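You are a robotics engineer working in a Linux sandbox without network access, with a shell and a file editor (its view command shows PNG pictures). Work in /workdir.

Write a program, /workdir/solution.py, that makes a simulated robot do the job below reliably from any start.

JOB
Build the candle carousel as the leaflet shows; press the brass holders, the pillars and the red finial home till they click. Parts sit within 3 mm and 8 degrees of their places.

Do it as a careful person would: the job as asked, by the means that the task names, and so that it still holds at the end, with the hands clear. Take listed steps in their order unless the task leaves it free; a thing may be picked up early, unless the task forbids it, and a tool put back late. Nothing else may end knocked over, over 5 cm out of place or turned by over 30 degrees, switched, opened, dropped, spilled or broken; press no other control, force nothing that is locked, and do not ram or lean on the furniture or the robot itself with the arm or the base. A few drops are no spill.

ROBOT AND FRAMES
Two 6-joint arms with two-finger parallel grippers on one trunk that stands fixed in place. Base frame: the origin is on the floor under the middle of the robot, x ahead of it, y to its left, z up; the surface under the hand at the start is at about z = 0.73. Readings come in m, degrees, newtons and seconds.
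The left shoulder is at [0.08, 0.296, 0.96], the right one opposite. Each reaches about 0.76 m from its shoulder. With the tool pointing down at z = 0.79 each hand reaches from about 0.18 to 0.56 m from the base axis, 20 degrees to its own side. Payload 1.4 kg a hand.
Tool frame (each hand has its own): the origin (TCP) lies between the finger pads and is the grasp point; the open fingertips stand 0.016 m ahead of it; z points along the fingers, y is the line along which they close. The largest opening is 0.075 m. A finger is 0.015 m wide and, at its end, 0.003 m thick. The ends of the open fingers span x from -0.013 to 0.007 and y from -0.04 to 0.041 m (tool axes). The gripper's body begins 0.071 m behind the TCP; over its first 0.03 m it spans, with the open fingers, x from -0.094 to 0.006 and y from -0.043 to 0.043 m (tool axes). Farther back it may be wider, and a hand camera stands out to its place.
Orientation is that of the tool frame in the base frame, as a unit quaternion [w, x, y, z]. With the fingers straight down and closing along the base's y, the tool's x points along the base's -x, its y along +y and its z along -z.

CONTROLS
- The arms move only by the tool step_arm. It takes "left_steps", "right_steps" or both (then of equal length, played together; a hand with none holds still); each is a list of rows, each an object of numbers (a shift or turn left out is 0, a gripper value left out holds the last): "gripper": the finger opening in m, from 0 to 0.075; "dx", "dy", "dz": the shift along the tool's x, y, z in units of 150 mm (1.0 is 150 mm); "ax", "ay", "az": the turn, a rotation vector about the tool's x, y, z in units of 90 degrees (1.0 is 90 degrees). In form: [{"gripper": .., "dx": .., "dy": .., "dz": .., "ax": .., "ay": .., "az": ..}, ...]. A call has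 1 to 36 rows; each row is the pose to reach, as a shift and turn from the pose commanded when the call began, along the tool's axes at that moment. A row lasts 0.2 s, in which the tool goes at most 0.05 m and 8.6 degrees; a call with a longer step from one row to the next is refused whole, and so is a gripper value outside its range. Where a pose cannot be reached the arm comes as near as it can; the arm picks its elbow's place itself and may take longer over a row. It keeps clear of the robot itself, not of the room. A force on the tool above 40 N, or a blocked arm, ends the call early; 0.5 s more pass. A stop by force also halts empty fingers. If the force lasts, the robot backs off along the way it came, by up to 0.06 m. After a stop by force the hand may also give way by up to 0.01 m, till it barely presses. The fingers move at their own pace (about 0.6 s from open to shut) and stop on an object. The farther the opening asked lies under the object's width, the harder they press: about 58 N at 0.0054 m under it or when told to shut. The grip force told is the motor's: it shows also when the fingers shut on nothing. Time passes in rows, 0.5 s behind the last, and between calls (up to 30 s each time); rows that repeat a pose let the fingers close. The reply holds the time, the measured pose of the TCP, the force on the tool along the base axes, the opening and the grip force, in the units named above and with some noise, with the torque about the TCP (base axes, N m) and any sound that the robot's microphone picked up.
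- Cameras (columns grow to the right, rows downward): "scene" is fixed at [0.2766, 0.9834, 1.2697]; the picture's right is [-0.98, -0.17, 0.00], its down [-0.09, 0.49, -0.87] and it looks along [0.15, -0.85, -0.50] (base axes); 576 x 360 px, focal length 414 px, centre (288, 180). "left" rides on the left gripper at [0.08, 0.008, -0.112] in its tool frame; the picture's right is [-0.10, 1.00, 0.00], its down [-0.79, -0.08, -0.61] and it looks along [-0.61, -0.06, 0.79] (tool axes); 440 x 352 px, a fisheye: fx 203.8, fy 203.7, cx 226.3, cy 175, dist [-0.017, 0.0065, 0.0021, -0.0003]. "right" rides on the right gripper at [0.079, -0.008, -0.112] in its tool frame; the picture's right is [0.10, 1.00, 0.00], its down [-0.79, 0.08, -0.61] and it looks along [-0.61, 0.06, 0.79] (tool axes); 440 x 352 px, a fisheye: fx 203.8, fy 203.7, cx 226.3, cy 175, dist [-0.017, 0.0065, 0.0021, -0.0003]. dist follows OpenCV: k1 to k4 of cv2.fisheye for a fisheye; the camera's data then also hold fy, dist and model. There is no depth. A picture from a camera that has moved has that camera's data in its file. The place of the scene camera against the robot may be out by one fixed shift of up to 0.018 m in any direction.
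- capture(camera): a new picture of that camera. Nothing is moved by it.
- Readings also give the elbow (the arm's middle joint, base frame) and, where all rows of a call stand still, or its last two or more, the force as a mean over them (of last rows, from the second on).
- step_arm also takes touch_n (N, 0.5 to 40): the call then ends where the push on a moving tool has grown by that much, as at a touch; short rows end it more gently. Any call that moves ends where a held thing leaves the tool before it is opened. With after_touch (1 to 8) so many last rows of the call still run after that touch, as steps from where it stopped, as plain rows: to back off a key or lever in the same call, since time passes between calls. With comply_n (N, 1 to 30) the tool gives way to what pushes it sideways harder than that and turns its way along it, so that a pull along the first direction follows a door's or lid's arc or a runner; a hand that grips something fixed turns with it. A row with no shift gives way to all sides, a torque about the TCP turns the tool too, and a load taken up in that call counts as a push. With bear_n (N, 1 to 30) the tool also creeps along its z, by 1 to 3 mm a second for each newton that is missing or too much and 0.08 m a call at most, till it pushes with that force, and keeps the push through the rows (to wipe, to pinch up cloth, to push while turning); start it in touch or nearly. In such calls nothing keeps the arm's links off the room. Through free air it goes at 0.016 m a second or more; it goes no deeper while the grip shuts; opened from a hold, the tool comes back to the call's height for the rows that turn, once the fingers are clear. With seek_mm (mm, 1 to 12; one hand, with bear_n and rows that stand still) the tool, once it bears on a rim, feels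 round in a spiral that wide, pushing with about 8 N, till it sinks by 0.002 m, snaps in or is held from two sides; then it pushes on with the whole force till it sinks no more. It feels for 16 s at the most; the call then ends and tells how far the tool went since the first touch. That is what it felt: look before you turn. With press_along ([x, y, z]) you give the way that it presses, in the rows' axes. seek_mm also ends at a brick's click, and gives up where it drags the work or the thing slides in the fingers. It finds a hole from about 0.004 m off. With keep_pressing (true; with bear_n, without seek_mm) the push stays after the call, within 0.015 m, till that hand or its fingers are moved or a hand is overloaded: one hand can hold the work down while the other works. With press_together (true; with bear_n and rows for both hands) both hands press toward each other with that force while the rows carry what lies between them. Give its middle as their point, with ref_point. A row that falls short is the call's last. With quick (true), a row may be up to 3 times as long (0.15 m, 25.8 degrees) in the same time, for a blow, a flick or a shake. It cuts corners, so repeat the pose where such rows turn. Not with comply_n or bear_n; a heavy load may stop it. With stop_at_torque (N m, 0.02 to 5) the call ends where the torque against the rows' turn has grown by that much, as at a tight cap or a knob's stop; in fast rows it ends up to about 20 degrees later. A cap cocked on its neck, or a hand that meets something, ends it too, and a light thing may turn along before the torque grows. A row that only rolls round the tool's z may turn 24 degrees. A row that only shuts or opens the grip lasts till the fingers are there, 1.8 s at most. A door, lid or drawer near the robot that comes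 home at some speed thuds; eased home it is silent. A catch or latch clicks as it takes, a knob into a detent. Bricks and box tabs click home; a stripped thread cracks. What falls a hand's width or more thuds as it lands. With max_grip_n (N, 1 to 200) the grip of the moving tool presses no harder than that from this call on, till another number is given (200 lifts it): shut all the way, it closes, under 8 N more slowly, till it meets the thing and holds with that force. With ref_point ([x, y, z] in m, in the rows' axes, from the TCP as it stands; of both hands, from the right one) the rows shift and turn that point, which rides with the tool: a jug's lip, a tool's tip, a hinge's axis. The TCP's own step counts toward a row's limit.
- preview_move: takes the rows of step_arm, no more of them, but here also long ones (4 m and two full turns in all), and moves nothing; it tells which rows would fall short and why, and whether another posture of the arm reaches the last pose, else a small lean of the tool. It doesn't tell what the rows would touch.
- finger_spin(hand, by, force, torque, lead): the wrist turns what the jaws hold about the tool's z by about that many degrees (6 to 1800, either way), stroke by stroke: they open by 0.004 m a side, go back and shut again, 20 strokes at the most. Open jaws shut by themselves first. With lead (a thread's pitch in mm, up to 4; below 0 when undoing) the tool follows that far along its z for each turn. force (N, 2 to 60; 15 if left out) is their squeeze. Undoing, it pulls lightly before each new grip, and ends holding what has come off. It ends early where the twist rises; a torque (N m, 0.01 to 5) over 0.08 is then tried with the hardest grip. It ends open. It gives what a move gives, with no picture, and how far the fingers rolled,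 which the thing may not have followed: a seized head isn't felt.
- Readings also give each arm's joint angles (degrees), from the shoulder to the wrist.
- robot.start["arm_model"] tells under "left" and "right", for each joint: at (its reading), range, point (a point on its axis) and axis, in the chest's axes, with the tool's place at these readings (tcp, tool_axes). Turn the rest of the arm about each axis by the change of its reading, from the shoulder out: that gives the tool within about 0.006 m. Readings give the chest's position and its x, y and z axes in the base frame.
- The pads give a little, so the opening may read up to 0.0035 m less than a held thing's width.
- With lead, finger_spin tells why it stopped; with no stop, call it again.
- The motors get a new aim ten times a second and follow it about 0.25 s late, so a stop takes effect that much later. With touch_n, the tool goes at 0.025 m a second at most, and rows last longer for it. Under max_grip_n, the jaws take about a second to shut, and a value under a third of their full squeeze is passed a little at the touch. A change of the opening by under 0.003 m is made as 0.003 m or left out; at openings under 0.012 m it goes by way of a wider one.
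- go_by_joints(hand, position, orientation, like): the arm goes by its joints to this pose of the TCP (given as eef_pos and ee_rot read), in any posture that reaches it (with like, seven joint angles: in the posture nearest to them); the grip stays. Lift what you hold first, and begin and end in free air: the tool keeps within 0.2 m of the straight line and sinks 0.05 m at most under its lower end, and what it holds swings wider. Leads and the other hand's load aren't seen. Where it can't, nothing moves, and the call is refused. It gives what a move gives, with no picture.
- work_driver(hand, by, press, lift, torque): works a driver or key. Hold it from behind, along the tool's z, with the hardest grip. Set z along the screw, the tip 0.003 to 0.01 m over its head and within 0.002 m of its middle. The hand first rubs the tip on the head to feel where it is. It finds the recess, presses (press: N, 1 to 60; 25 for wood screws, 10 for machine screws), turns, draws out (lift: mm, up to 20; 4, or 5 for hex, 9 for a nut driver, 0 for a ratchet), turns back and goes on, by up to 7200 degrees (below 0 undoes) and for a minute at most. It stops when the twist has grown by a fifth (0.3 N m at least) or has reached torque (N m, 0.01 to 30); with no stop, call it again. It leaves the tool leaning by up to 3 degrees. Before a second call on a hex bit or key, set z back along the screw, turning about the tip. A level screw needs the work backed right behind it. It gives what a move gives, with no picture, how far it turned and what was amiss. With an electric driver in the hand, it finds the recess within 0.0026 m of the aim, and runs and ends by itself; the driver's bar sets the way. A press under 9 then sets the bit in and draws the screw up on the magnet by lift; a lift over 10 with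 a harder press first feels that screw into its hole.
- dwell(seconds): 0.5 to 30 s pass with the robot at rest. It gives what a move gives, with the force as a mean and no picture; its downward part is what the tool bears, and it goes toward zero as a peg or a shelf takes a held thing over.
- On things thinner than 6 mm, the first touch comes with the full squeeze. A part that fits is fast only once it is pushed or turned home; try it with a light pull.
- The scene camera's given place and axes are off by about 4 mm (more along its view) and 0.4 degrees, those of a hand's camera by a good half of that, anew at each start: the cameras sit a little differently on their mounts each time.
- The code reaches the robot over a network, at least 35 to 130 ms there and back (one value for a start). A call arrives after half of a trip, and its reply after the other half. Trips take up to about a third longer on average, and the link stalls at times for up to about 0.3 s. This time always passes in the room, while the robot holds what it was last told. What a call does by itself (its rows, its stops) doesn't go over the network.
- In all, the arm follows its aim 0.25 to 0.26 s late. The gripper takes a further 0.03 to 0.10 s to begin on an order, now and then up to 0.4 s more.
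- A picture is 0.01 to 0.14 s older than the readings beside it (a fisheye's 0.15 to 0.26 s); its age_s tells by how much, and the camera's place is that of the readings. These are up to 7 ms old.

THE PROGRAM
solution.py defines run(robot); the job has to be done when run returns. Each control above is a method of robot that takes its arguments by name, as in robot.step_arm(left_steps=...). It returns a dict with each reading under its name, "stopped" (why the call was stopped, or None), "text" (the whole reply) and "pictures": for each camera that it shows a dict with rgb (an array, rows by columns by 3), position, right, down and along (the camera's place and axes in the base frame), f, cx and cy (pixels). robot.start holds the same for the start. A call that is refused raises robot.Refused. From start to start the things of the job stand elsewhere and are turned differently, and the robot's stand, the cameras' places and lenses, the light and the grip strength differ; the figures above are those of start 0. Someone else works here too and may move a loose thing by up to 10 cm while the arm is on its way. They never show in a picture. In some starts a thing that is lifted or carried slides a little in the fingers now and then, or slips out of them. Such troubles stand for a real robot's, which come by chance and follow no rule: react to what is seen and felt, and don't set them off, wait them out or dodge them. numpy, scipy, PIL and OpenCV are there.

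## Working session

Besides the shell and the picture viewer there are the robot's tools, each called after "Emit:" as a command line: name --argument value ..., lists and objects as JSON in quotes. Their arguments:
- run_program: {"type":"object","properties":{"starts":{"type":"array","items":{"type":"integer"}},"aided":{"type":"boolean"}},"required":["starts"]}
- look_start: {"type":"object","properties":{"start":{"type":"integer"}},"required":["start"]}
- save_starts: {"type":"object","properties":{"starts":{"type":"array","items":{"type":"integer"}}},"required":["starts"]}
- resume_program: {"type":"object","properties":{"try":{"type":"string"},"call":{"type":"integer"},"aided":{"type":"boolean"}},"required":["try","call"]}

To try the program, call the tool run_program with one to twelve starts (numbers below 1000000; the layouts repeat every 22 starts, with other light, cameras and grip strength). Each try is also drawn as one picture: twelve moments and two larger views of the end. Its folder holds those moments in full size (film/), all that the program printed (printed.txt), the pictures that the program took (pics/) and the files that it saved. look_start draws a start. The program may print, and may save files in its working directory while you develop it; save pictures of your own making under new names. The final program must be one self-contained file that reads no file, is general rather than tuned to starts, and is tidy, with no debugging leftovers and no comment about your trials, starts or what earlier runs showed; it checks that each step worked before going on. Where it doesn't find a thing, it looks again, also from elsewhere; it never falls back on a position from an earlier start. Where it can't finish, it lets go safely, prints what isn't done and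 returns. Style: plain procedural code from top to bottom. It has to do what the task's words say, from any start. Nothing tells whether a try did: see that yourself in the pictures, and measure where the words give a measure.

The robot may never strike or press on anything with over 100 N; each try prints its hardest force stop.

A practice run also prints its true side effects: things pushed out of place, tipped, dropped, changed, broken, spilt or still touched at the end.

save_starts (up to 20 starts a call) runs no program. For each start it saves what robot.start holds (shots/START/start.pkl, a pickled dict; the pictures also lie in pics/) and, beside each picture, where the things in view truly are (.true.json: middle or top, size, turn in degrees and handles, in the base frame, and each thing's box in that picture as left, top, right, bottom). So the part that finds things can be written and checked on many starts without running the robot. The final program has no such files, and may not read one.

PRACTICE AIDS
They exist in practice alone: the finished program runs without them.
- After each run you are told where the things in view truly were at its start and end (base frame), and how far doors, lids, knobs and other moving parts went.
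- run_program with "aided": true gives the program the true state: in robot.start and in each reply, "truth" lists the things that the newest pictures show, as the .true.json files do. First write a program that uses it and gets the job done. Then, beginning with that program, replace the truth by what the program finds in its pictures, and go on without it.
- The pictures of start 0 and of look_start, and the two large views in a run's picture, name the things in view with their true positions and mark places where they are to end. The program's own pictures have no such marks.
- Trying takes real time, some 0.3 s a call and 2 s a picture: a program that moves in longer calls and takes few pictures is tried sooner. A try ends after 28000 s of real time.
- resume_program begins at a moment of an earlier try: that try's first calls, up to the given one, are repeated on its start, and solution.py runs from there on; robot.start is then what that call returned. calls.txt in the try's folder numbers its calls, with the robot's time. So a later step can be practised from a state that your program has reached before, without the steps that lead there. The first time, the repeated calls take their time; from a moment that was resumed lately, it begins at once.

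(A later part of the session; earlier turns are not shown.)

```bash
cd /workdir && cat src/40_space* src/50_arm*
```

```text
# ---------------------------------------------------------------- room to move

# height along the tool, x of the finger's far edge and its thickness (mm)
FINGER = [(14.5, -6, 3), (10, -10.5, 4.5), (4, -14, 6), (-3, -19.5, 7.2), (-11, -25, 9.4), (-20, -31, 12), (-31, -41, 16), (-45, -55, 20), (-59, -94, 24)]
WRIST = np.array([(x, y, -81, 12) for x in (-84, -62, -42, -22, 0) for y in (-34, -12, 12, 34)] + [(-44, 0, z, 33) for z in (-110, -135, -160, -185)]
                 + [(89, 0, -124, 26)] + [(x, 0, -126, 11) for x in (-5, 10, 25, 40, 55)]) / 1000
MOTOR = np.array([(-40, 0, 74), (-64, 0, 74), (-40, 0, 36)]) / 1000  # on the link before the wrist
TRUNK = [block('room', (400, 850, 76), (-45, 0, 775)), lathe('room', disc(50, 0, 700), (0, 0, 850))]
TRUNK += [lathe('room', disc(40, 0, 130), (60, y, 850)) for y in (-300, 300)]


def hand_balls(opening):
    """Rows of x, y, z, radius that fill the hand, in the tool's frame."""
    finger = [(x, side * (opening * 500 + thick / 2), z, thick / 2) for z, far, thick in FINGER for side in (-1, 1)
              for x in np.linspace(far + thick / 2, 7 - thick / 2, 4 + (z < -50))]
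    return np.vstack([np.array(finger) / 1000, WRIST])


def load_balls(kind):
    """Balls that fill a part, in its own frame."""
    balls = []
    for body in SHAPES[kind]:
        if 'size' in body:
            balls += [(0, y, .005, .012) for y in np.linspace(-.07, .07, 9)]
        for r, low, high in body.get('solids', ()):
            if r > .016:
                t = (high - low) / 2
                balls += [(x, y, low + t, t) for x, y, _ in ring(r - t, .015)[0] * (r - t)]
            else:
                balls += [(0, 0, z, r) for z in low + (high - low) * fractions(high - low, max(r, .008))[:, 0]]
    return np.array(balls)


def arm_balls(hand, Q, balls):
    """The centres and radii of the balls of hand and arm at the joint angles Q."""
    frames = chain(hand, Q)
    joints = [T[..., None, :3, 3] for T in frames]
    links = [joints[a] + (joints[a + 1] - joints[a]) * np.linspace(start, 1, n)[:, None] for a, start, n in ((1, .4, 4), (2, .15, 7))]
    centres = np.concatenate([apply(frames[-1], balls[:, :3]), apply(frames[3], MOTOR)] + links, -2)
    return centres, np.r_[balls[:, 3], np.full(3, .036), np.full(11, .04)]


def distance(body, X):
    Y = (X - body['T'][:3, 3]) @ body['T'][:3, :3]
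    if 'size' in body:
        d = np.abs(Y - body['middle']) - body['size'] / 2
        return norm(np.maximum(d, 0)) + np.minimum(d.max(-1), 0)
    r, low, high = np.array(body['solids']).T
    a, b = np.hypot(Y[:, 0], Y[:, 1])[:, None] - r, np.abs(Y[:, 2:] - (low + high) / 2) - (high - low) / 2
    return (np.hypot(np.maximum(a, 0), np.maximum(b, 0)) + np.minimum(np.maximum(a, b), 0)).min(1)


def gaps(hand, Q, balls, scene, allowance, cap):
    if not len(Q):
        return np.zeros(0)
    X, radius = arm_balls(hand, Q, balls)
    radius = radius + allowance * np.r_[np.clip(norm(balls[:, :3]) / .1 - .2, 0, 1), np.ones(14)]
    n, gap = len(radius), np.full(X.shape[0] * X.shape[1], cap)
    X, radius = X.reshape(-1, 3), np.tile(radius, len(Q))
    squares, lowest = (X * X).sum(1), X[:, 2] - radius - cap
    for body in scene:
        middle = apply(body['T'], body['middle'])
        top = middle[2] + (np.abs(body['T'][2, :3]) @ body['size'] / 2 if 'size' in body else body['reach'])
        near = np.nonzero((squares - 2 * X @ middle + middle @ middle < (body['reach'] + radius + cap) ** 2) & (lowest < top))[0]
        if len(near):
            gap[near] = np.minimum(gap[near], distance(body, X[near]) - radius[near])
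    return gap.reshape(-1, n).min(1)


def trunk(hand):
    return [dict(body, T=pose(ARM[hand]['error'][6:9]) @ body['T']) for body in TRUNK]


def room(hand, Q, balls, scene, allowance=0., cap=.05):
    """The least gap, up to cap, between arm and scene at each of the joint angles Q; balls far from the fingertips count as larger.
    The robot keeps its own distance from its trunk, and does so by its readings."""
    found = []
    for part in np.array_split(Q, len(Q) // 1000 + 1):
        gap, near = gaps(hand, part, balls, scene, allowance, cap), forward(hand, part)[:, 0, 3] < .35
        read = part[near] - ARM[hand]['true'] + ARM[hand]['q']
        gap[near] = np.minimum(gap[near], gaps(hand, read, balls, trunk(hand), 0, cap + .01) - .01)
        found.append(gap)
    return np.concatenate(found)


def arm_bodies(hand, q, opening):
    """An arm at the joint angles q, as an obstacle for the other."""
    T, wide = forward(hand, q), opening * 1000
    X, radius = arm_balls(hand, q, WRIST)
    found = [dict(lathe('room', disc(1000 * r + 10, -1000 * r - 10, 1000 * r + 10)), T=pose(x)) for x, r in zip(X, radius) if r > .02]
    boxes = [((120, max(wide + 66, 100), 60), (-.043, 0, -.1)), ((62, wide + 44, 60), (-.019, 0, -.04)), ((110, 36, 36), (.03, 0, -.144))]
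    return found + [dict(block('room', size), T=T @ pose(at)) for size, at in boxes]


def obstacles(hand, without=(), other_arm=True):
    """All that this hand may run into."""
    scene = bodies(('seen', 'backdrop', 'solid'), (hand,) + tuple(without)) + trunk(hand)
    other = ARM[OTHER[hand]]
    return scene + (arm_bodies(OTHER[hand], other['true'], other['opening']) if other_arm else [])


def own_balls(hand):
    """The balls of the hand as it is, with what it carries."""
    balls = [hand_balls(ARM[hand]['opening'])]
    for name, thing in WORLD.items():
        if thing['parent'] == hand:
            load = load_balls(thing['kind'])
            balls.append(np.column_stack([apply(thing['T'], load[:, :3]), load[:, 3]]))
    return np.vstack(balls)


def travel(a, b):
    """Roughly how far the hand goes between two sets of joint angles."""
    return norm((a - b) * [.5, .5, .4, .25, .18, .12])


def between(a, b, step):
    return np.linspace(a, b, int(np.ceil(travel(a, b) / step)) + 1)[1:] if travel(a, b) > 1e-9 else b[None]


def route(hand, goal, margin, attempts):
    """Waypoints of a free path from the arm's place to the joint angles `goal`, or None. Tries a straight path, raised ones, then random ones."""
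    start, balls, scene = ARM[hand]['true'], own_balls(hand), obstacles(hand)
    ends = room(hand, np.array([start, goal]), balls, scene)
    if ends[1] < .004:
        return None

    def free(a, b):
        Q = between(a, b, .012)
        need = np.minimum(ends[0] - .003 + .15 * travel(Q, start), ends[1] - .003 + .15 * travel(Q, goal))
        good = room(hand, Q, balls, scene) >= np.minimum(need, margin)
        return Q[:len(Q) if good.all() else good.argmin()], good.all()

    def shortened(path):
        short = [start]
        while len(path) > 1:
            path = path[next(i for i in range(len(path) - 1, 0, -1) if i == 1 or free(path[0], path[i])[1]):]
            short.append(path[0])
        return short[1:]

    if free(start, goal)[1]:
        return [goal]
    for lift in (.03, .06, .1, .15):
        for back in (0, .6):
            path = [start, *inverse(hand, pose(lift * np.array([-back, 0, 1])) @ forward(hand, np.array([start, goal]))), goal]
            if leeway(np.array(path[1:3])).min() > 2 and all(free(a, b)[1] for a, b in zip(path[:-1], path[1:])):
                return shortened(path)
    trees = [[[start]], [[goal]]]
    for attempt in range(attempts):
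        target = start + (goal - start) * RNG.random() + RNG.standard_normal(6) * min(.12 + .004 * attempt, .5) - [0, .2, .05, 0, 0, 0]
        target, tips = np.clip(target, LOW, HIGH), {}
        for side in (attempt % 2, 1 - attempt % 2):
            branch = min(trees[side], key=lambda path: travel(path[-1], target))
            Q, reached = free(branch[-1], target)
            if not len(Q):
                break
            target, tips[side] = Q[-1], branch + [Q[-1]]
            trees[side].append(tips[side])
        if len(tips) == 2 and reached:
            return shortened(tips[0] + tips[1][-2::-1])
    return None


# ---------------------------------------------------------------- what the arms read, and where they truly are

WIDE = .075
BACKLASH = np.radians([.35, 0, 0, 0, 0, 0])
DRIFT = spread(1.1, .25)
STIFFNESS = np.array([80, 80, 80, 10, 10, 10])
JOINT = np.eye(6)
MOUNT = {'left': pose((.0795, .0077, -.1121), turn(np.radians([-28.45, -31.36, 91.76]))),
         'right': pose((.0795, -.0077, -.1121), turn(np.radians([-30.58, -27.72, 81.08])))}
# the outline of a fingertip as its camera sees it (mm, y from the finger's inner face)
TIP = np.array([(-31.1, 0, -21.4), (-21.1, 0, -5.4), (-14.2, 0, 3.7), (-8.2, .4, 13.7), (4.8, .8, 18.6), (4.8, 3.8, 16.7),
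                (4.8, 5.4, 7.7), (4.8, 7.2, -3.3), (4.8, 11.2, -17.3)]) / 1000


def read_joints(reply, hand):
    """The joint readings, sharpened by the finer reading of the tool's pose."""
    a, s = np.radians(reply[hand + '_joint angles']), -SIDE[hand]
    q = np.array([s * a[0], a[1], a[3], a[4], s * (a[5] - np.pi / 2), s * a[6]])
    read = pose(reply[hand + '_eef_pos'] + ARM[hand]['error'][6:9], Rotation.from_quat(np.roll(reply[hand + '_ee_rot'], -1)).as_matrix())
    weight = np.repeat([1e4, 1.2e3], 3)
    J = np.vstack([jacobian(hand, q, read[:3, 3]) * weight[:, None], np.eye(6) / 6e-4])
    return q + np.linalg.lstsq(J, np.r_[change(forward(hand, q), read) * weight, np.zeros(6)], rcond=None)[0]


def wake(robot):
    """An arm's error has 20 terms: 6 joint offsets, the shoulder's shift (3) and lean (2), 3 for sag and 6 local ones."""
    WORLD.clear()
    TRIED.clear()
    for hand in SIDE:
        sizes = np.r_[np.radians([2, 1.2, 1.2, 2.5, 2.5, 2.5]), .014, .014, .005, .008, .008, .04, .03, .1, np.sqrt(np.diag(DRIFT))]
        arm = ARM[hand] = dict(error=np.zeros(20), cov=np.diag(sizes ** 2), slack=np.zeros(6), mount=MOUNT[hand], mount_cov=spread(2.5, .001),
                               lag=np.radians([.43, .53, 1.09, 1.29, 1.1, .91]), sag=np.radians([0, -.26, -.19, -.07, 0, 0]), still=True)
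        arm['q'] = arm['aim'] = read_joints(robot.start, hand)
    note(robot.start)
    resume(robot)


def error_gain(hand, q, point):
    """How the pose of a point that rides on the tool depends on the terms of the arm's error."""
    T, J, eye = forward(hand, q), jacobian(hand, q, point), np.eye(3)
    sag = J * jacobian(hand, q, apply(T, (-.03, 0, -.12)))[2]
    lean = np.vstack([np.cross(eye, point - shoulder(hand)).T, eye])
    local = np.vstack([np.cross(eye, point - T[:3, 3]).T, eye])
    return np.hstack([J, np.eye(6, 3), lean[:, :2], sag[:, 1:4], np.eye(6, 3), local])


def reckon(hand):
    arm = ARM[hand]
    q = arm['q'] + arm['slack'] + arm['error'][:6]
    T = forward(hand, q)
    arm['T'] = moved(T, error_gain(hand, q, T[:3, 3])[:, 9:] @ arm['error'][9:])
    arm['true'] = inverse(hand, arm['T'])


def note(reply):
    """Takes in a reply. What is known of an arm's local error fades as the arm moves on."""
    SOUNDS.extend(line for line in reply['text'].splitlines() if line.startswith('heard'))
    for hand, arm in ARM.items():
        q = read_joints(reply, hand)
        keep = np.exp(-max(travel(q, arm['q']) - .0005, 0) / .2)
        fade = np.r_[np.ones(14), np.full(6, keep)]
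        arm['error'], arm['cov'] = arm['error'] * fade, arm['cov'] * np.outer(fade, fade)
        arm['cov'][14:, 14:] += (1 - keep ** 2) * DRIFT
        arm['slack'] = np.clip(arm['slack'] - (q - arm['q']), -BACKLASH / 2, BACKLASH / 2)
        arm.update(q=q, opening=reply[hand + '_opening'], force=np.array(reply[hand + '_wrist_force']), angles=list(reply[hand + '_joint angles']))
        reckon(hand)
    return reply


def follow(hand, view):
    """Sets the hand to where its fresh view was taken from."""
    ARM[hand]['error'][14:] += change(where(hand), view['T'] @ inv(ARM[hand]['mount']))
    reckon(hand)


def learn(hand, H, expected, view):
    """Updates the arm's error from a camera pose that was expected and then measured."""
    arm = ARM[hand]
    S = H @ arm['cov'] @ H.T
    gain = arm['cov'] @ H.T @ np.linalg.inv(S)
    arm['error'] = arm['error'] + gain @ change(expected, view['T'])
    arm['cov'] = arm['cov'] - gain @ (S - view['cov']) @ gain.T
    reckon(hand)
    follow(hand, view)


def calibrate(hand, view):
    """Finds the camera's place on its hand from the outline of the empty fingers."""
    arm, rows = ARM[hand], []
    for side in (-1, 1):
        P = (TIP + [0, arm['opening'] / 2, 0]) * [1, side, 1]
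        rows += [np.r_[a + f * (b - a), (a - b) * side] for a, b in zip(P[:-1], P[1:]) for f in (.125, .375, .625, .875)]
    X, tangent = np.split(np.array(rows), 2, 1)
    bare = dict(view, T=arm['mount'])
    for sigma in (4, 2, 1):
        edge = dict(X=X, side=unit(np.cross(X - bare['T'][:3, 3], tangent)), want=np.tile([0, 0, 1.2], (len(X), 1)))
        d, quality, gain = search(bare, edge, sigma)
        x, cov = solve(-twist(gain, X, bare['T']), d, quality, sigma, np.linalg.inv(arm['mount_cov']), change(arm['mount'], bare['T']))
        bare['T'] = moved(bare['T'], x)
    arm['mount'], arm['mount_cov'] = bare['T'], cov + spread(.4, .001)


def hide_hand(view, hand, border):
    T, half = where(hand), ARM[hand]['opening'] / 2
    for side in (-1, 1):
        levels = [[(x, side * (half + y / 1000), z / 1000) for x in (far / 1000, .007) for y in (0, thick)] for z, far, thick in [(16, -4, 3)] + FINGER + [(-75, -94, 26)]]
        for a, b in zip(levels[:-1], levels[1:]):
            hide(view, apply(T, a + b), border)


def hide_arm(view, hand):
    X, radius = arm_balls(hand, ARM[hand]['true'], WRIST)
    for x, r in zip(X, radius):
        across = np.linalg.svd((x - view['T'][:3, 3])[None])[2][1:]
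        if norm(x - view['T'][:3, 3]) > 1.5 * r:
            hide(view, x + (r + .004) * ring(1, 1)[0][:, :2] @ across, 2)


def hide_trunk(view, hand):
    height, width = view['mask'].shape
    y, x = np.mgrid[2:height:4, 2:width:4]
    index = cast(trunk(hand), view['T'][:3, 3], rays(view, np.column_stack([x.ravel(), y.ravel()])))[1]
    view['mask'][cv2.resize(cv2.dilate(np.uint8(index >= 0).reshape(x.shape), np.ones((3, 3))), (width, height)) > 0] = 0


def shoot(robot, hand, bare=False):
    """A picture from where the hand is believed to be, with the robot masked out."""
    if not ARM[hand]['still'] or not ARM[OTHER[hand]]['still']:
        note(robot.dwell(seconds=.5))
        for arm in ARM.values():
            arm['still'] = True
    view = develop(robot.capture(camera=hand)['pictures'][hand])
    if bare:
        calibrate(hand, view)
    view['T'], view['hand'] = where(hand) @ ARM[hand]['mount'], hand
    hide_hand(view, hand, 2)
    hide_hand(view, OTHER[hand], 1)
    hide_arm(view, OTHER[hand])
    hide_trunk(view, hand)
    return view


def place_view(hand, view, touched=False):
    """Locates a view's camera against the kit; this also corrects the arm's error. After a touch, arm and base may have given way."""
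    arm, expected = ARM[hand], view['T']
    H = error_gain(hand, arm['true'], expected[:3, 3])
    arm['cov'][14:, 14:] += spread(2, .5) if touched else spread(.3, .08)
    base = where('base')
    locate(view, H @ arm['cov'] @ H.T, spread((2, 2, .01), (.01, .01, 1)) if touched else spread((.1, .1, .01), (.01, .01, .05)))
    if view['fit'] > .25:
        learn(hand, H, expected, view)
    else:
        view['T'], view['cov'] = expected, H @ arm['cov'] @ H.T
        put('base', base)
    return view


def look(robot, hand, bare=False, touched=False):
    return place_view(hand, shoot(robot, hand, bare), touched)


# ---------------------------------------------------------------- moving

def rows(hand, Q, opening=None):
    steps = inv(forward(hand, ARM[hand]['aim'])) @ forward(hand, Q)
    turns = rotvec(steps[:, :3, :3])
    for i in range(1, len(turns)):
        turns[i] = min(turns[i], turns[i] - 2 * np.pi * unit(turns[i]), key=lambda v: norm(v - turns[i - 1]))
    values = np.hstack([steps[:, :3, 3] / .15, turns / (np.pi / 2)])
    grip = {} if opening is None else {'gripper': float(opening)}
    return {hand + '_steps': [dict(zip(('dx', 'dy', 'dz', 'ax', 'ay', 'az'), row), **grip) for row in values.tolist()]}


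def allowed(robot, hand, Q):
    """Whether the robot would let the arm follow these true joint angles."""
    Q = Q[np.unique(np.linspace(0, len(Q) - 1, 30).round().astype(int))] - (ARM[hand]['true'] - ARM[hand]['q'])
    try:
        text = robot.preview_move(**rows(hand, np.clip(Q, LOW, HIGH)))['text']
        if 'fall short' in text or leeway(Q[-1]) <= 0: say('   preview', D(Q[-1]).round(), len(Q), text[:200])  #D
        return leeway(Q[-1]) > 0 and 'fall short' not in text
    except robot.Refused:
        return False


def resume(robot):
    """Sets the aims of both arms to where they are; at the start and after a stop they are not known."""
    for hand, arm in ARM.items():
        arm['aim'], arm['still'] = arm['q'], False
        T = forward(hand, arm['aim'])
        try:
            reply = note(robot.go_by_joints(hand=hand, position=(T[:3, 3] - arm['error'][6:9]).tolist(), like=arm['angles'],
                                            orientation=np.roll(Rotation.from_matrix(T[:3, :3]).as_quat(), 1).tolist()))
            heard(hand, reply)  #D
        except robot.Refused as refusal:
            say('resume refused', refusal)  #D
            continue
        if reply['stopped']:
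            arm['aim'] = arm['q']


def command(robot, hand, Q, opening=None, **options):
    """Sends rows of motor aims; tells whether all of them ran."""
    arm, Q = ARM[hand], np.clip(Q, LOW, HIGH)
    steps = inv(forward(hand, np.vstack([arm['aim'], Q[:-1]]))) @ forward(hand, Q)
    counts = np.maximum(norm(steps[:, :3, 3]) / .13, norm(rotvec(steps[:, :3, :3])) / .41).astype(int) + 1
    Q = np.vstack([np.linspace(a, b, n + 1)[1:] for a, b, n in zip([arm['aim'], *Q], Q, counts)])
    while True:
        turned = norm(rotvec((inv(forward(hand, arm['aim'])) @ forward(hand, Q[:36]))[:, :3, :3]))
        count = max(np.cumprod(turned < 2.3).sum(), 1)
        before = dict(arm)  #D
        try:
            reply = note(robot.step_arm(**rows(hand, Q[:count], opening), quick=True, **options))
        except robot.Refused as refusal:
            say('   REFUSED', refusal)  #D
            return False
        record(hand, before, Q[:count], reply)  #D
        arm['aim'], arm['still'], Q = Q[count - 1], False, Q[count:]
        heard(hand, reply)  #D
        if reply['stopped'] or 'out of reach' in reply['text']:
            resume(robot)
            if 'left the tool' in reply['text'] and opening is None:
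                grip(robot, hand, 0)
            return False
        if not len(Q):
            return True


def friction(hand, q):
    """By how much each joint trails its aim. At the shoulder this grows with the weight that it bears."""
    weight = np.sin(np.cumsum(q[..., 1:4], -1) - [0, .24, 0]) @ np.radians([1, .61, .2])
    return ARM[hand]['lag'] + np.abs(weight)[..., None] * JOINT[1]


def drive(robot, hand, Q, opening=None):
    """Follows true joint angles row by row. Each aim leads by the joint's friction, which is learned from long moves."""
    arm, ways = ARM[hand], [np.zeros(6)]
    Q = np.asarray(Q) - (arm['true'] - arm['q'] - arm['slack'])
    for step in np.diff(np.vstack([arm['q'] + arm['slack'], Q]), axis=0):
        ways.append(np.clip(ways[-1] + step / np.radians(.08), -1, 1))
    ways = np.array(ways[1:])
    Q = Q + ways * BACKLASH / 2
    if not command(robot, hand, Q + ways * friction(hand, Q) + arm['sag'], opening):
        return False
    if travel(Q[0], Q[-1]) > .08:
        short = .06 * np.clip(Q[-1] - arm['q'], -.007, .007) * (np.abs(ways[-4:].sum(0)) == 4)
        arm['lag'], arm['sag'] = arm['lag'] + short * ways[-1], arm['sag'] + short * (arm['sag'] != 0)
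    return True


def ease(Q, step=.035):
    """Rows along the waypoints Q that start and end gently."""
    s = np.r_[0, np.cumsum(np.maximum(travel(Q[1:], Q[:-1]), np.abs(np.diff(Q, axis=0)).sum(1) * .12) + 1e-9)]
    f = np.linspace(0, 1, int(np.ceil(1.4 * s[-1] / step)) + 3)[1:]
    f = f - .8 * np.sin(2 * np.pi * f) / (2 * np.pi)
    return np.stack([np.interp(f * s[-1], s, column) for column in Q.T], 1)


def go(robot, hand, T, opening=None):
    """Takes the hand to a pose along a free path, if it can a plain one; tells whether there was one."""
    goal = inverse(hand, T)
    for margin, attempts in ((.03, 0), (.02, 0), (.03, 120), (.045, 120), (.018, 200), (.01, 200)) if leeway(goal) > -1 else ():
        path = route(hand, goal, margin, attempts)
        Q = path and ease(np.array([ARM[hand]['true']] + path))
        if path and allowed(robot, hand, Q):
            return drive(robot, hand, Q, opening)
    say('no way for', hand, T[:3, 3], 'leeway %.0f' % leeway(goal), 'gaps', room(hand, np.array([ARM[hand]['true'], goal]), own_balls(hand), obstacles(hand)) * 1000)  #D
    return False


def straight(hand, T0, T1, n):
    x = change(T0, T1)
    return inverse(hand, np.array([moved(T0, f * x) for f in np.linspace(0, 1, n + 1)[1:]]))


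def glide(robot, hand, T, step=.008, opening=None):
    """Moves the hand along a straight line."""
    Q = straight(hand, where(hand), T, 10)
    return drive(robot, hand, ease(np.vstack([ARM[hand]['true'], Q]), step), opening)


def grip(robot, hand, opening, force=200):
    arm = ARM[hand]
    return command(robot, hand, [arm['q'] + arm['sag']] * (5 if force > 50 else 9), opening, max_grip_n=force)


def nudge(robot, hand, dq):
    """A small step of some joints. For the smallest steps, a short pulse frees the joint from its friction for a moment."""
    arm, way = ARM[hand], np.sign(dq)
    gain, onset, soft = np.array([.53, .55, .5, .45, .5, .5]), np.radians([.19, .06, 0, -.08, .05, 0]), np.radians([.12, .1, .2, .2, .24, .2])
    dq, lag = dq + (arm['slack'] + way * BACKLASH / 2) * np.abs(way), friction(hand, arm['true'])
    small = np.abs(dq) < np.radians([.5, .4, 0, .6, .6, 0])
    pulse = way * (1.5 * lag + onset + soft * np.log(np.expm1(np.abs(dq * small) / gain / soft) + .01)) + .7 * arm['sag'] * np.abs(way)
    rest, lead = arm['q'] + arm['sag'], dq + way * lag
    command(robot, hand, [rest, rest + np.where(small, pulse, lead), rest + np.where(small, dq, lead)])


def settle(robot, hand, points, targets, tolerance, tries):
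    """Nudges points of the tool to their targets until they are within the tolerance along x, y and z.
    Each nudge uses those joints that promise the least miss."""
    for _ in range(tries):
        at = apply(where(hand), points).reshape(-1, 3)
        miss = (targets - at) / tolerance
        if norm(miss).max() < 1:
            return
        J, options = np.array([jacobian(hand, ARM[hand]['true'], x) for x in at]), []
        J, miss = np.vstack([*J[:, :3] / tolerance[:, None], J[0, 3:] / np.radians(3)]), np.r_[miss.ravel(), 0, 0, 0]
        for used in itertools.product((0, 1), repeat=6):
            dq = np.linalg.lstsq(J * used, miss, rcond=None)[0] * used
            doubt = np.minimum(np.radians([.06, .14, .3, .08, .05, .15]) + .2 * np.abs(dq), np.radians([.15, .2, .3, .25, .2, .15]) + .05 * np.abs(dq))
            options.append((norm(J @ dq - miss) ** 2 + .5 * np.sum((J * doubt * used) ** 2) + 1e3 * (not any(used)), dq))
        nudge(robot, hand, min(options, key=lambda option: option[0])[1])
```

```bash
cd /workdir && cat src/60_watch* src/70_find* src/72_seek*
```

```text
# ---------------------------------------------------------------- choosing where to look from

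def vantages(hand, X, across, ahead, n=2500):
    """Tool poses, best first, from which this hand's camera sees the points X and much of the kit, if it can square to the
    direction `across`. They keep clear of the other arm, also at the joint angles `ahead`."""
    target, mount, other = X.mean(0), ARM[hand]['mount'], OTHER[hand]
    azimuth, rise = bearing(hand, target) + RNG.uniform(-110, 110, n), RNG.uniform(8 if target[2] < MAT + .1 else -5, 60, n)
    reach = RNG.uniform(.13, .33, n)
    sight = (spin(2, np.radians(azimuth)) @ spin(1, np.radians(rise)))[:, :3, 0]
    eye = target - sight * reach[:, None]
    T = pointing(np.zeros(3), azimuth + RNG.uniform(-45, 45, n), 90 - rise - RNG.uniform(-5, 40, n))
    T[:, :3, 3] = eye - T[:, :3, :3] @ mount[:3, 3]
    seen, Q = unit(apply(inv(T @ mount), X)), inverse(hand, T)
    clear = (seen[..., 1] < -.2) | ((np.abs(seen[..., 0]) < .18) & (seen[..., 1] < .05))
    good = (leeway(Q) > 4) & (clear & (seen[..., 2] > .76)).all(1)
    T, Q, eye, sight, reach = T[good], Q[good], eye[good], sight[good], reach[good]
    if not len(T):
        return T
    scene = obstacles(hand) + [body for q in ahead for body in arm_bodies(other, q, WIDE)]
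    load = [name for name in WORLD if WORLD[name]['parent'] == other]
    gap = room(hand, Q, own_balls(hand), scene + [dict(b, T=pose(-.05 * UP) @ b['T']) for b in bodies(('seen', 'solid')) if b['names'][0] in load])
    balls, radius = arm_balls(other, ARM[other]['true'], hand_balls(ARM[other]['opening']))
    scene, in_sight = [b for b in bodies(('seen',)) if b['names'][0] not in load], np.zeros(len(T))
    for x in X:
        D = unit(eye - x)
        blocked = ((balls - x) @ D.T > 0) & (norm(balls - x)[:, None] ** 2 - ((balls - x) @ D.T) ** 2 < (radius[:, None] + .002) ** 2)
        in_sight += ~blocked.any(0) & (cast([b for b in scene if distance(b, x[None])[0] > .001], x, D)[0] > reach)
    marks = unit(apply(inv(T @ mount), apply(where('base'), .108 * ring(1, .5)[0] + .02 * UP)))
    kit = ((marks[..., 1] < .15) & (marks[..., 2] > .62)).mean(1)
    score = in_sight / len(X) * .13 / reach * np.minimum(gap / .03, 1) * (.3 + .7 * kit) * (.15 + np.cross(sight, unit(across * [1, 1, 0]))[:, 2] ** 2)
    score *= np.clip(.6 - sight[:, 2] + (target[2] > MAT + .1), 0, 1)
    order = np.argsort(.08 * travel(Q, ARM[hand]['true']) - score)
    return T[order[gap[order] > .018]]


def watch(robot, hand, X, across, ahead=()):
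    """Takes the hand to a place from which its camera sees the points X."""
    return any(go(robot, hand, T, WIDE) for T in vantages(hand, X, across, ahead)[:5])


# ---------------------------------------------------------------- finding the kit

def in_kit(x, y, z=0):
    return where('kit') @ pose(np.array([x, y, z]) / 1000)


def lay_out(T):
    """Enters the kit as it is packed."""
    WORLD.clear()
    add('kit', T)
    add('base', T, 'kit')
    add('crossbar', in_kit(118, -240, 12), 'kit')
    for i in range(4):
        add(f'candle {i}', in_kit(-145, -170 - 60 * i), 'kit')
    for i in range(2):
        add(f'pillar {i}', in_kit(25, -165 - 65 * i, 3), 'kit')


def guess_kit(view, count):
    """The poses within the robot's reach at which a plan of the kit matches a plan view of the picture best."""
    step, weights, scores, yaws = .005, np.array([1, .7, .25]), [], np.radians([0, -8, 8, -16, 16])
    X = np.dstack(np.meshgrid(np.arange(.07, .98, step), np.arange(-.75, .9, step), MAT + .008, indexing='ij'))
    seen = lookup(view['mask'], project(view, X)).astype(np.float32)
    picture = np.float32(lookup(view['colours'], project(view, X)) * weights * seen[..., None])
    P = np.dstack(np.meshgrid(np.arange(-46, 47) * step, np.arange(-90, 91) * step, 0, indexing='ij'))
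    plan = [b for b in SHAPES['kit'] + SHAPES['base'] if b['role'] != 'solid']
    colours = np.array([MATERIALS[b['colour']][:3] for b in plan] + [MATERIALS['table'][:3]]) * weights
    for yaw in yaws:
        Y = P @ turn(UP * yaw)
        used = np.float32((np.abs(Y[..., :2] + [.02, 0]) < [.195, .43]).all(2))
        model = np.float32(colours[cast(plan, 20 * UP, unit(Y.reshape(-1, 3) - 20 * UP))[1]].reshape(Y.shape) * used[..., None])
        n, both, squares, model_squares, *sums = [cv2.matchTemplate(np.ascontiguousarray(a), np.ascontiguousarray(b), cv2.TM_CCORR) for a, b in
                                                  [(seen, used), (picture, model), ((picture ** 2).sum(2), used), (seen, (model ** 2).sum(2))]
                                                  + [(picture[..., c], used) for c in range(3)] + [(seen, model[..., c]) for c in range(3)]]
        a, b = np.array(sums[:3]), np.array(sums[3:])
        spreads = np.maximum((n * squares - (a * a).sum(0)) * (n * model_squares - (b * b).sum(0)), 1e5)
        scores.append((n * both - (a * b).sum(0)) / np.sqrt(spreads) * np.minimum(n / 5000, 1) - .3 * abs(yaw))
    score, X, found = np.max(scores, 0), X[46:-46, 90:-90], []
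    for _ in range(count):
        i = np.unravel_index(score.argmax(), score.shape)
        found.append(pose((*X[i][:2], MAT)) @ spin(2, yaws[np.argmax(scores, 0)[i]]))
        score[norm(X - X[i]) < .07] = -2
    return found


# bearing from the shoulder, distance, tilt and yaw of poses that overlook the table (left arm; mirrored for the right)
OVERLOOKS = [(-35, .3, 12, -15), (0, .38, 22, 0), (-50, .23, 0, -10), (5, .19, 0, 0), (42, .28, 6, 10)]


def overlook(hand, toward, reach, tilt, yaw):
    point = SHOULDER[hand] + reach * turn(UP * np.radians(SIDE[hand] * toward))[:, 0] + UP * (.05 if tilt > 10 else .025)
    return pointing(point, SIDE[hand] * yaw, tilt)


def park(robot, hand):
    """Takes a hand out of the way, to the farthest side where there is room for it; tells whether it is there."""
    T = np.array([overlook(hand, toward, .2, 0, toward) for toward in (10, 0, -10, -20)])
    T = T[np.argsort(-room(hand, inverse(hand, T), own_balls(hand), obstacles(hand, other_arm=False), cap=.035), kind='stable')[:2]]
    return norm(T[:, :3, 3] - where(hand)[:3, 3]).min() < .02 or any(go(robot, hand, place, WIDE) for place in T)


def make_room(robot, hand):
    """Parks the other hand, for which this one may have to step back first."""
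    if not park(robot, OTHER[hand]) and not any(thing['parent'] == hand for thing in WORLD.values()):
        park(robot, hand)
        park(robot, OTHER[hand])


def look_down(robot, hand, point, swing=0, n=3000):
    """A view from high above on a point of the table."""
    toward, point = bearing(hand, point), np.r_[point[:2], MAT]
    yaw = toward / 2 + SIDE[hand] * swing + RNG.uniform(-40, 40, n)
    places = apply(pose(SHOULDER[hand]) @ spin(2, np.radians(toward + RNG.uniform(-35, 35, n))), RNG.uniform((.16, 0, .025), (.42, 0, .05), (n, 1, 3)))
    T = pointing(places[:, 0], yaw, RNG.uniform(-20, 40, n))
    seen, Q = apply(inv(T @ ARM[hand]['mount']), point[None])[:, 0], inverse(hand, T)
    cost = (angle(seen, np.array([0, -.25, 1])) / 12) ** 2 + norm(seen) / .03 + ((yaw - toward / 2 - SIDE[hand] * swing) / 25) ** 2
    good = np.nonzero(leeway(Q) > 5)[0]
    good = good[np.argsort(cost[good])][:300]
    for i in good[room(hand, Q[good], own_balls(hand), obstacles(hand)) > .025][:4]:
        if go(robot, hand, T[i], WIDE):
            break
    return look(robot, hand, bare=ARM[hand]['opening'] > WIDE - .002)


def find_kit(robot, hand):
    """Ties an arm to the kit, and enters the kit if it is not known yet; returns the view that did it, or None."""
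    known = 'kit' in WORLD
    for place in OVERLOOKS:
        go(robot, hand, overlook(hand, *place), WIDE)
        view = shoot(robot, hand, bare=True)
        expected = view['T']
        for guess in guess_kit(view, 4) + ([where('kit')] if known else []):
            if not known:
                lay_out(guess)
            view['T'] = where('kit') @ inv(guess) @ expected
            for _ in range(2):
                locate(view, spread((12, 12, 7), 2.5), spread(.01, .01))
            say('  kit', hand, guess[:2, 3], 'fit %.2f' % view['fit'])  #D
            if view['fit'] > .45:
                if not known:
                    camera = inv(where('kit')) @ view['T']
                    kit = expected @ inv(camera)
                    lay_out(pose((*kit[:2, 3], MAT)) @ spin(2, rotvec(kit[:3, :3])[2]))
                    view['T'] = where('kit') @ camera
                learn(hand, error_gain(hand, ARM[hand]['true'], expected[:3, 3]), expected, view)
                return view
        if not known:
            WORLD.clear()
    return None


# ---------------------------------------------------------------- finding loose parts

# how a part may lie: degrees between its axis and the vertical
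RESTS = {'holder': (0, 42, 105, 180), 'fir': (0, 90, 101), 'finial': (0, 90, 114), 'candle': (0, 90), 'pillar': (0, 90),
         'turntable': (0, 29, 42, 108), 'fan': (0,), 'crossbar': (0,), 'base': (0,)}
SHADES = np.array([[.5, -.5, 0], [.5, .5, .35], [0, 0, 1]])


def shown(kind):
    return [body for body in SHAPES[kind] if body['role'] in VISIBLE]


def middle(name):
    return apply(where(name), apply(SHAPES[WORLD[name]['kind']][0]['T'], SHAPES[WORLD[name]['kind']][0]['middle']))


def resting(kind, R):
    """How high a part's origin lies above the ground when it is turned by R."""
    if kind == 'crossbar':
        return np.abs(R[..., 2, :]) @ SHAPES[kind][0]['size'] / 2 - R[..., 2, :] @ SHAPES[kind][0]['middle']
    r, z = np.vstack([body['profile'] for body in shown(kind) if 'profile' in body]).T
    return (r * norm(R[..., :2, 2])[..., None] - z * R[..., 2, 2, None]).max(-1)


def grounds(X):
    """The heights of table, mat, base and turntable, each with the mask of the points X that may rest on it."""
    x, y, _ = apply(inv(where('kit')), X).T
    off_mat = np.maximum(np.abs(x + .02) - .17, np.abs(y) - .4)
    off_base = norm(X[:, :2] - where('base')[:2, 3]) - .108
    on_table = (x > -.245) & (x < .19) & (y < .455) & (y > -.58)
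    return [(TABLE, on_table & (off_mat > -.003)), (MAT, (off_mat < .015) & (off_base > 0)), (MAT + .02, off_base < .005),
            (MAT + .04, (off_base < -.058) & seated('turntable'))]


def evidence(view, without):
    """For each material, from -1 to 1: how much more each pixel looks like it than like the known scene; and that scene's depth."""
    y, x = np.mgrid[:224:2, :view['mask'].shape[1]:2]
    scene, names = bodies(VISIBLE, without) + [b for b in bodies(('solid',)) if b['colour'] == 'room'], list(MATERIALS)
    depth, index = cast(scene, view['T'][:3, 3], rays(view, np.column_stack([x.ravel(), y.ravel()]) + .5))
    label = np.array([-1 if b['role'] == 'solid' else names.index(b['colour']) for b in scene] + [names.index('room')])[index]
    depth, label = [a.reshape(x.shape).repeat(2, 0).repeat(2, 1) for a in (depth, label)]
    colours, usable = view['colours'][:224], (view['mask'][:224] > 0) & (label >= 0)
    mat = usable & (label == 0)
    shades = (colours - np.median(colours[mat] if mat.any() else colours.reshape(-1, 3), 0)) @ SHADES.T
    like = [(1 + (((shades - SHADES @ m[:3]) / m[3:]) ** 2).sum(2) / 5) ** -4 / np.prod(m[3:]) for m in MATERIALS.values()]
    for name, weight in (('white', 8000), ('rack', 1500)):
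        like[names.index(name)] += weight * (view['image'][:224].min(2) > 230)
    known = sum((cv2.dilate(np.float32(label == i), np.ones((3, 3))) + .05) * p for i, p in enumerate(like)) + 1
    return {name: np.float32((1.05 * p - known) / (.95 * p + known) * usable) for name, p in zip(names, like)}, depth


def sightings(kind, views, proofs, count):
    """The likeliest places of the middles of parts of this kind, by the colour of their main body."""
    body, step = shown(kind)[-1 if kind == 'fan' else 0], .004
    x, y = np.meshgrid(np.arange(-.27, .2, step), np.arange(-.58, .48, step), indexing='ij')
    X = apply(where('kit'), np.column_stack([x.ravel(), y.ravel(), 0 * x.ravel()]))
    width = .06 if kind == 'fan' else .5 * norm(body['size'][::2]) if kind == 'crossbar' else .7 * body['profile'][:, 0].max()
    options = []
    for height in (0, .013, .03):
        total, seen = 0, .7
        for view, (proof, _) in zip(views, proofs):
            uv = project(view, (X + UP * height).reshape(x.shape + (3,)))
            total += lookup(np.pad(np.maximum(proof[body['colour']], 0), ((0, 1), (0, 0))), uv)
            seen += lookup(view['mask'], uv)
        options.append(cv2.GaussianBlur(np.float32(total / seen), (0, 0), .7 * width / step).ravel())
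    score, found = np.max(options, 0) - 2 * ~np.any([ok for _, ok in grounds(X)], 0), []
    while len(found) < count and score.max() > .03:
        i = score.argmax()
        found.append(X[i] + UP * (0, .013, .03)[np.argmax(options, 0)[i]])
        score[norm(X - X[i]) < width + .018] = -2
    return found


def match(kind, views, proofs, point, radius):
    """Lays each way in which the part may rest near a point over the views; returns scores and poses, best first."""
    parts, turns = shown(kind), {'fan': range(0, 36, 6), 'crossbar': range(0, 180, 6)}.get(kind, range(0, 360, 15))
    R = np.array([spin(2, np.radians(a)) @ spin(1, np.radians(t)) for t in RESTS[kind] for a in (turns if t % 180 or kind in ('fan', 'crossbar') else [0])])
    centre = SHAPES[kind][0]['middle']
    reach = max(norm(apply(b['T'], b['middle']) - centre) + b['reach'] for b in parts[:3])
    x, y = np.meshgrid(*[np.linspace(-radius, radius, 21)] * 2)
    X = point * [1, 1, 0] + np.column_stack([x.ravel(), y.ravel(), 0 * x.ravel()])
    X = np.vstack([X[ok] + UP * z for z, ok in grounds(X)])
    if not len(X):
        return []
    T = pose(UP * resting(kind, R[:, :3, :3])[:, None] - apply(R, centre[None])[:, 0] * [1, 1, 0]) @ R
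    heights, total, area = apply(T, centre[None])[:, 0], np.zeros((len(T), len(X))), np.zeros(len(T))
    for view, (proof, depth) in zip(views, proofs):
        eye, at = view['T'][:3, 3], project(view, point)
        scale = 1.1 * view['f'][0] / norm(point - eye)
        if not lookup(cv2.dilate(view['mask'], np.ones((9, 9))), at[None]):
            continue
        pixel = max(reach * scale / 24, .7)
        inner, outer = [np.arange(-n, n + 1) * pixel for n in (int(reach * scale / pixel) + 2, int((reach + 1.5 * radius + .03) * scale / pixel) + 4)]
        D, uv = rays(view, at + np.dstack(np.meshgrid(inner, inner)).reshape(-1, 2)), at + np.dstack(np.meshgrid(outer, outer))
        open_ = lookup(np.float32(depth > norm(point - eye) - .015), uv) * (np.abs(uv - view['centre']) < [220, 175]).all(2) * (uv[..., 1] < 223)
        patches = {b['colour']: np.float32(lookup(proof[b['colour']], uv) * open_) for b in parts}
        for i in range(len(T)):
            _, index = cast([dict(b, T=pose(point - heights[i]) @ T[i] @ b['T']) for b in parts], eye, D)
            label = np.array([b['colour'] for b in parts] + [''])[index].reshape(len(inner), -1)
            scores = sum(cv2.matchTemplate(patch, np.float32(label == colour), cv2.TM_CCORR) for colour, patch in patches.items())
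            total[i] += lookup(scores, (project(view, X + heights[i]) - at) / pixel + (len(scores) - 1) / 2)[:] * pixel ** 2
            area[i] += (index >= 0).sum() * pixel ** 2 * (lookup(view['mask'], uv) * open_)[len(scores) // 2:, len(scores) // 2:][:len(inner), :len(inner)][label != ''].mean()
    best = total.argmax(1)
    return sorted([(total[i, j] / (np.median(area) + 30), pose(X[j]) @ T[i]) for i, j in enumerate(best)], key=lambda item: -item[0])


def cover(name, views, proofs):
    """How well the colours within the thing's outline agree with it: the sum over its pixels in plain sight, and their number."""
    parts, total, area = [b for b in bodies(VISIBLE) if b['names'][0] == name], 0, 0
    for view, (proof, depth) in zip(views, proofs):
        size = int(1.2 * view['f'][0] * max(norm(apply(b['T'], b['middle']) - middle(name)) + b['reach'] for b in parts) / norm(middle(name) - view['T'][:3, 3]))
        offsets = np.arange(-size, size + 1, 1 + size // 40)
        uv = (project(view, middle(name)).round() + np.dstack(np.meshgrid(offsets, offsets)).reshape(-1, 2)).astype(int)
        uv = uv[(uv >= 0).all(1) & (uv < depth.shape[::-1]).all(1)]
        t, index = cast(parts, view['T'][:3, 3], rays(view, uv))
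        seen = (t < depth[uv[:, 1], uv[:, 0]]) & (view['mask'][uv[:, 1], uv[:, 0]] > 0)
        if WORLD[name]['kind'] == 'crossbar':
            grazing = np.abs(rays(view, uv) @ where(name)[:3, 2]) < .3
            seen &= ~grazing | (apply(inv(where(name)), view['T'][:3, 3] + rays(view, uv) * np.minimum(t, 9)[:, None])[:, 2] < .0102)
        total += sum(proof[b['colour']][uv[:, 1], uv[:, 0]][seen & (index == i)].sum() for i, b in enumerate(parts)) * (1 + size // 40) ** 2
        area += seen.sum() * (1 + size // 40) ** 2
    return total, area


def face_holes(views, tip=None):
    """Turns the turntable to where its empty holes are darkest and its firs greenest. The tip of a sunken peg also marks a hole."""
    T, turns = where('turntable'), np.radians(np.arange(0, 360, 2))
    X = apply(T @ spin(2, turns), np.array([[*FIR_HOLES[0], 34]]) / 1000)
    around, stem = X + np.vstack([np.zeros(3), .0057 * ring(1, 1)[0] @ T[:3, :3].T]), X + np.outer([.013, .027, .039], T[:3, 2])
    dark, green = np.zeros(len(X)) if tip is None else np.exp(-(norm((X - tip)[:, 0, :2]) / .004) ** 2), np.zeros(len(X))
    for view in views:
        proof, depth = evidence(view, ('turntable',))
        uv, front = project(view, around), np.float32(depth > norm(X - view['T'][:3, 3]).min() - .004) * view['mask'][:224]
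        light, white = lookup(view['colours'], uv)[..., 2], lookup(proof['green'], uv).max(1) < 0
        dark += np.clip(np.sort(light[:, 1:], 1)[:, 1] - light[:, 0], 0, .5) * lookup(front, uv[:, 0]) * white
        green += lookup(proof['green'] * front, project(view, stem)).mean(1)
    dark, green = [sum(np.roll(a, i) for i in range(-n, n + 1)) / (2 * n + 1) for a, n in ((dark, 1), (green, 7))]
    firs = [apply(thing['T'], np.zeros(3)) for thing in WORLD.values() if thing['parent'] == 'turntable' and thing['kind'] == 'fir']
    score = sum(np.roll(.6 * green if any(norm(1000 * fir[:2] - hole) < 10 for fir in firs) else dark, -60 * i) for i, hole in enumerate(FIR_HOLES))
    put('turntable', T @ spin(2, turns[np.argmax(score - .15 * np.minimum(turns, 2 * np.pi - turns))]))


def examine(name, views, guesses, doubt=None):
    """Measures a part from each of some guesses at its pose and keeps the best, with its lead over the best that lies otherwise.
    Tells whether edges and colours agree with that."""
    thing, proofs, results = WORLD[name], [evidence(view, (name,)) for view in views], []
    for T in guesses:
        put(name, T)
        shift = (3, 3, 4 if thing['kind'] == 'turntable' and len(views) > 1 else 1)
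        free = {name: spread(shift, (.8, .8, 4) if abs(T[2, 2]) > .99 else (2.5, 2.5, 7)) if doubt is None else doubt}
        share = fit(free, views, wide=True)
        if thing['kind'] == 'turntable':
            face_holes(views)
            share = fit(free, views)
        results.append((share - .1 * (T[2, 2] < -.9) + .03 * (doubt is not None and not results),) + cover(name, views, proofs) + (where(name),))
    scale = np.median([area for _, _, area, _ in results]) + 30
    scores = [share + .5 * total / scale for share, total, _, _ in results]
    share, total, area, T = results[np.argmax(scores)]
    put(name, T)
    thing['lead'] = max(scores) - max([score for score, result in zip(scores, results) if angle(result[3][:3, 2], T[:3, 2]) > 25], default=0)
    say('   examine', name, len(views), 'lead %.2f' % thing['lead'], ' '.join('t%.0f:%.2f+%.2f' % (angle(r[3][:3, 2], UP), r[0], r[1] / scale) for _, r in sorted(zip(scores, results), key=lambda x: -x[0])[:4]))  #D
    return min(share, total / (area + 30)) > .15 and share + total / (area + 30) > .6


def distinct(matches, count):
    """The best matches for each way of resting, up to `count` of each that differ clearly in their heading."""
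    kept = []
    for score, T in matches:
        alike = [other for other in kept if abs(other[2, 2] - T[2, 2]) < .01]
        if len(alike) < count and score > matches[0][0] - .3 and all(angle(T[:3, 2], other[:3, 2]) > 30 for other in alike):
            kept.append(T)
    return kept


def nearest(views, point, count):
    """The indices of the nearest views that show a point."""
    showing = [i for i, view in enumerate(views) if lookup(view['mask'], project(view, point[None]))[0]]
    return sorted(showing, key=lambda i: norm(views[i]['T'][:3, 3] - point))[:count]


def leash(kind):
    """How far from a sighting a part's middle may lie."""
    return .035 if kind in ('fan', 'turntable', 'crossbar', 'pillar', 'base') else .018


def spot(names, views):
    """Enters those of the missing parts that the views show."""
    for kind in dict.fromkeys(name.split()[0] for name in names):
        missing, proofs, found = [name for name in names if name.split()[0] == kind], [evidence(view, ()) for view in views], []
        for point in sightings(kind, views, proofs, len(missing) + 3):
            near = nearest(views, point, 3)
            found.append((match(kind, [views[i] for i in near], [proofs[i] for i in near], point, leash(kind)), [views[i] for i in near]))
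        for matches, near in sorted([item for item in found if item[0] and item[0][0][0] > .1], key=lambda item: -item[0][0][0]):
            point = apply(matches[0][1], SHAPES[kind][0]['middle'])
            if missing and all(norm(middle(other) - point) > .02 for other in WORLD if WORLD[other]['kind'] == kind):
                add(missing[0], matches[0][1])
                if examine(missing[0], near, distinct(matches, 2)):
                    WORLD[missing.pop(0)]['views'] = near
                else:
                    del WORLD[missing[0]]


def still_there(name, view):
    """Checks and refines a part's pose with a close view, and with the earlier ones if it has not moved."""
    thing, before, point = WORLD[name], where(name), middle(name)
    views, guesses = [view], [before]
    if not thing['parent']:
        proofs = [evidence(view, (name,))]
        matches, (total, area) = match(thing['kind'], views, proofs, point, .018), cover(name, views, proofs)
        matches = matches if matches and matches[0][0] > .2 else []
        stayed = total > .4 * (area + 30) or matches and norm(apply(matches[0][1], SHAPES[thing['kind']][0]['middle']) - point) < .014
        if not stayed and not matches:
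            return False
        views += [old for old in thing['views'] if stayed and norm(old['T'][:3, 3] - view['T'][:3, 3]) > .04][:3]
        if thing['kind'] in ('pillar', 'candle') and abs(before[2, 2]) < .5:
            guesses.append(pose(point) @ spin(2, np.pi) @ pose(-point) @ before)
        guesses = guesses * (len(views) > 1 or not matches) + distinct(matches, 3)
    if examine(name, views, guesses):
        thing['views'] = views
        return True
    put(name, before)
    return False


def hidden(name, view):
    """Whether most of a part is out of a view's sight."""
    X, eye = apply(where(name), load_balls(WORLD[name]['kind'])[:, :3]), view['T'][:3, 3]
    in_sight = (cast(bodies(VISIBLE, [name]), eye, unit(X - eye))[0] > norm(X - eye)) * lookup(view['mask'], project(view, X))
    return WORLD[name]['kind'] != 'fan' and in_sight.mean() < .5


def look_closer(robot, name):
    """Checks a loose part with a close view from a new side."""
    point, views = middle(name), WORLD[name]['views']
    hand = min(SIDE, key=lambda h: norm(point - SHOULDER[h]))
    make_room(robot, hand)
    watch(robot, hand, point[None], point - (views[0]['T'] if views else where(hand))[:3, 3])
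    view = look(robot, hand, bare=True)
    return still_there(name, view) or hidden(name, view)


PARTS = ['fan', 'turntable', 'crossbar'] + [f'{kind} {i}' for kind, n in (('pillar', 2), ('fir', 3), ('holder', 4), ('candle', 4)) for i in range(n)] + ['finial']
SURVEY = [('left', -120, 120), ('left', -90, 340), ('right', -120, -110), ('right', -60, -370)]


def survey(robot, views=(), near=None):
    """Looks over the table until every part is known; if given, first around the point `near`. Tells whether all are."""
    views = list(views)
    for attempt in range(3):
        places = [(hand, in_kit(x + 40 * attempt, y + 50 * (0, 1, -1)[attempt])[:3, 3]) for hand, x, y in SURVEY]
        if near is not None and not attempt:
            hand = min(SIDE, key=lambda h: norm(near - SHOULDER[h]))
            places = [(hand, near + [0, y, 0]) for y in (-.06, .06)]
        for hand, point in places:
            make_room(robot, hand)
            views.append(look_down(robot, hand, point, 25 * (0, 1, -1)[attempt]))
        spot([name for name in PARTS if name not in WORLD], views)
        if all(name in WORLD for name in PARTS):
            return True
    return False
```

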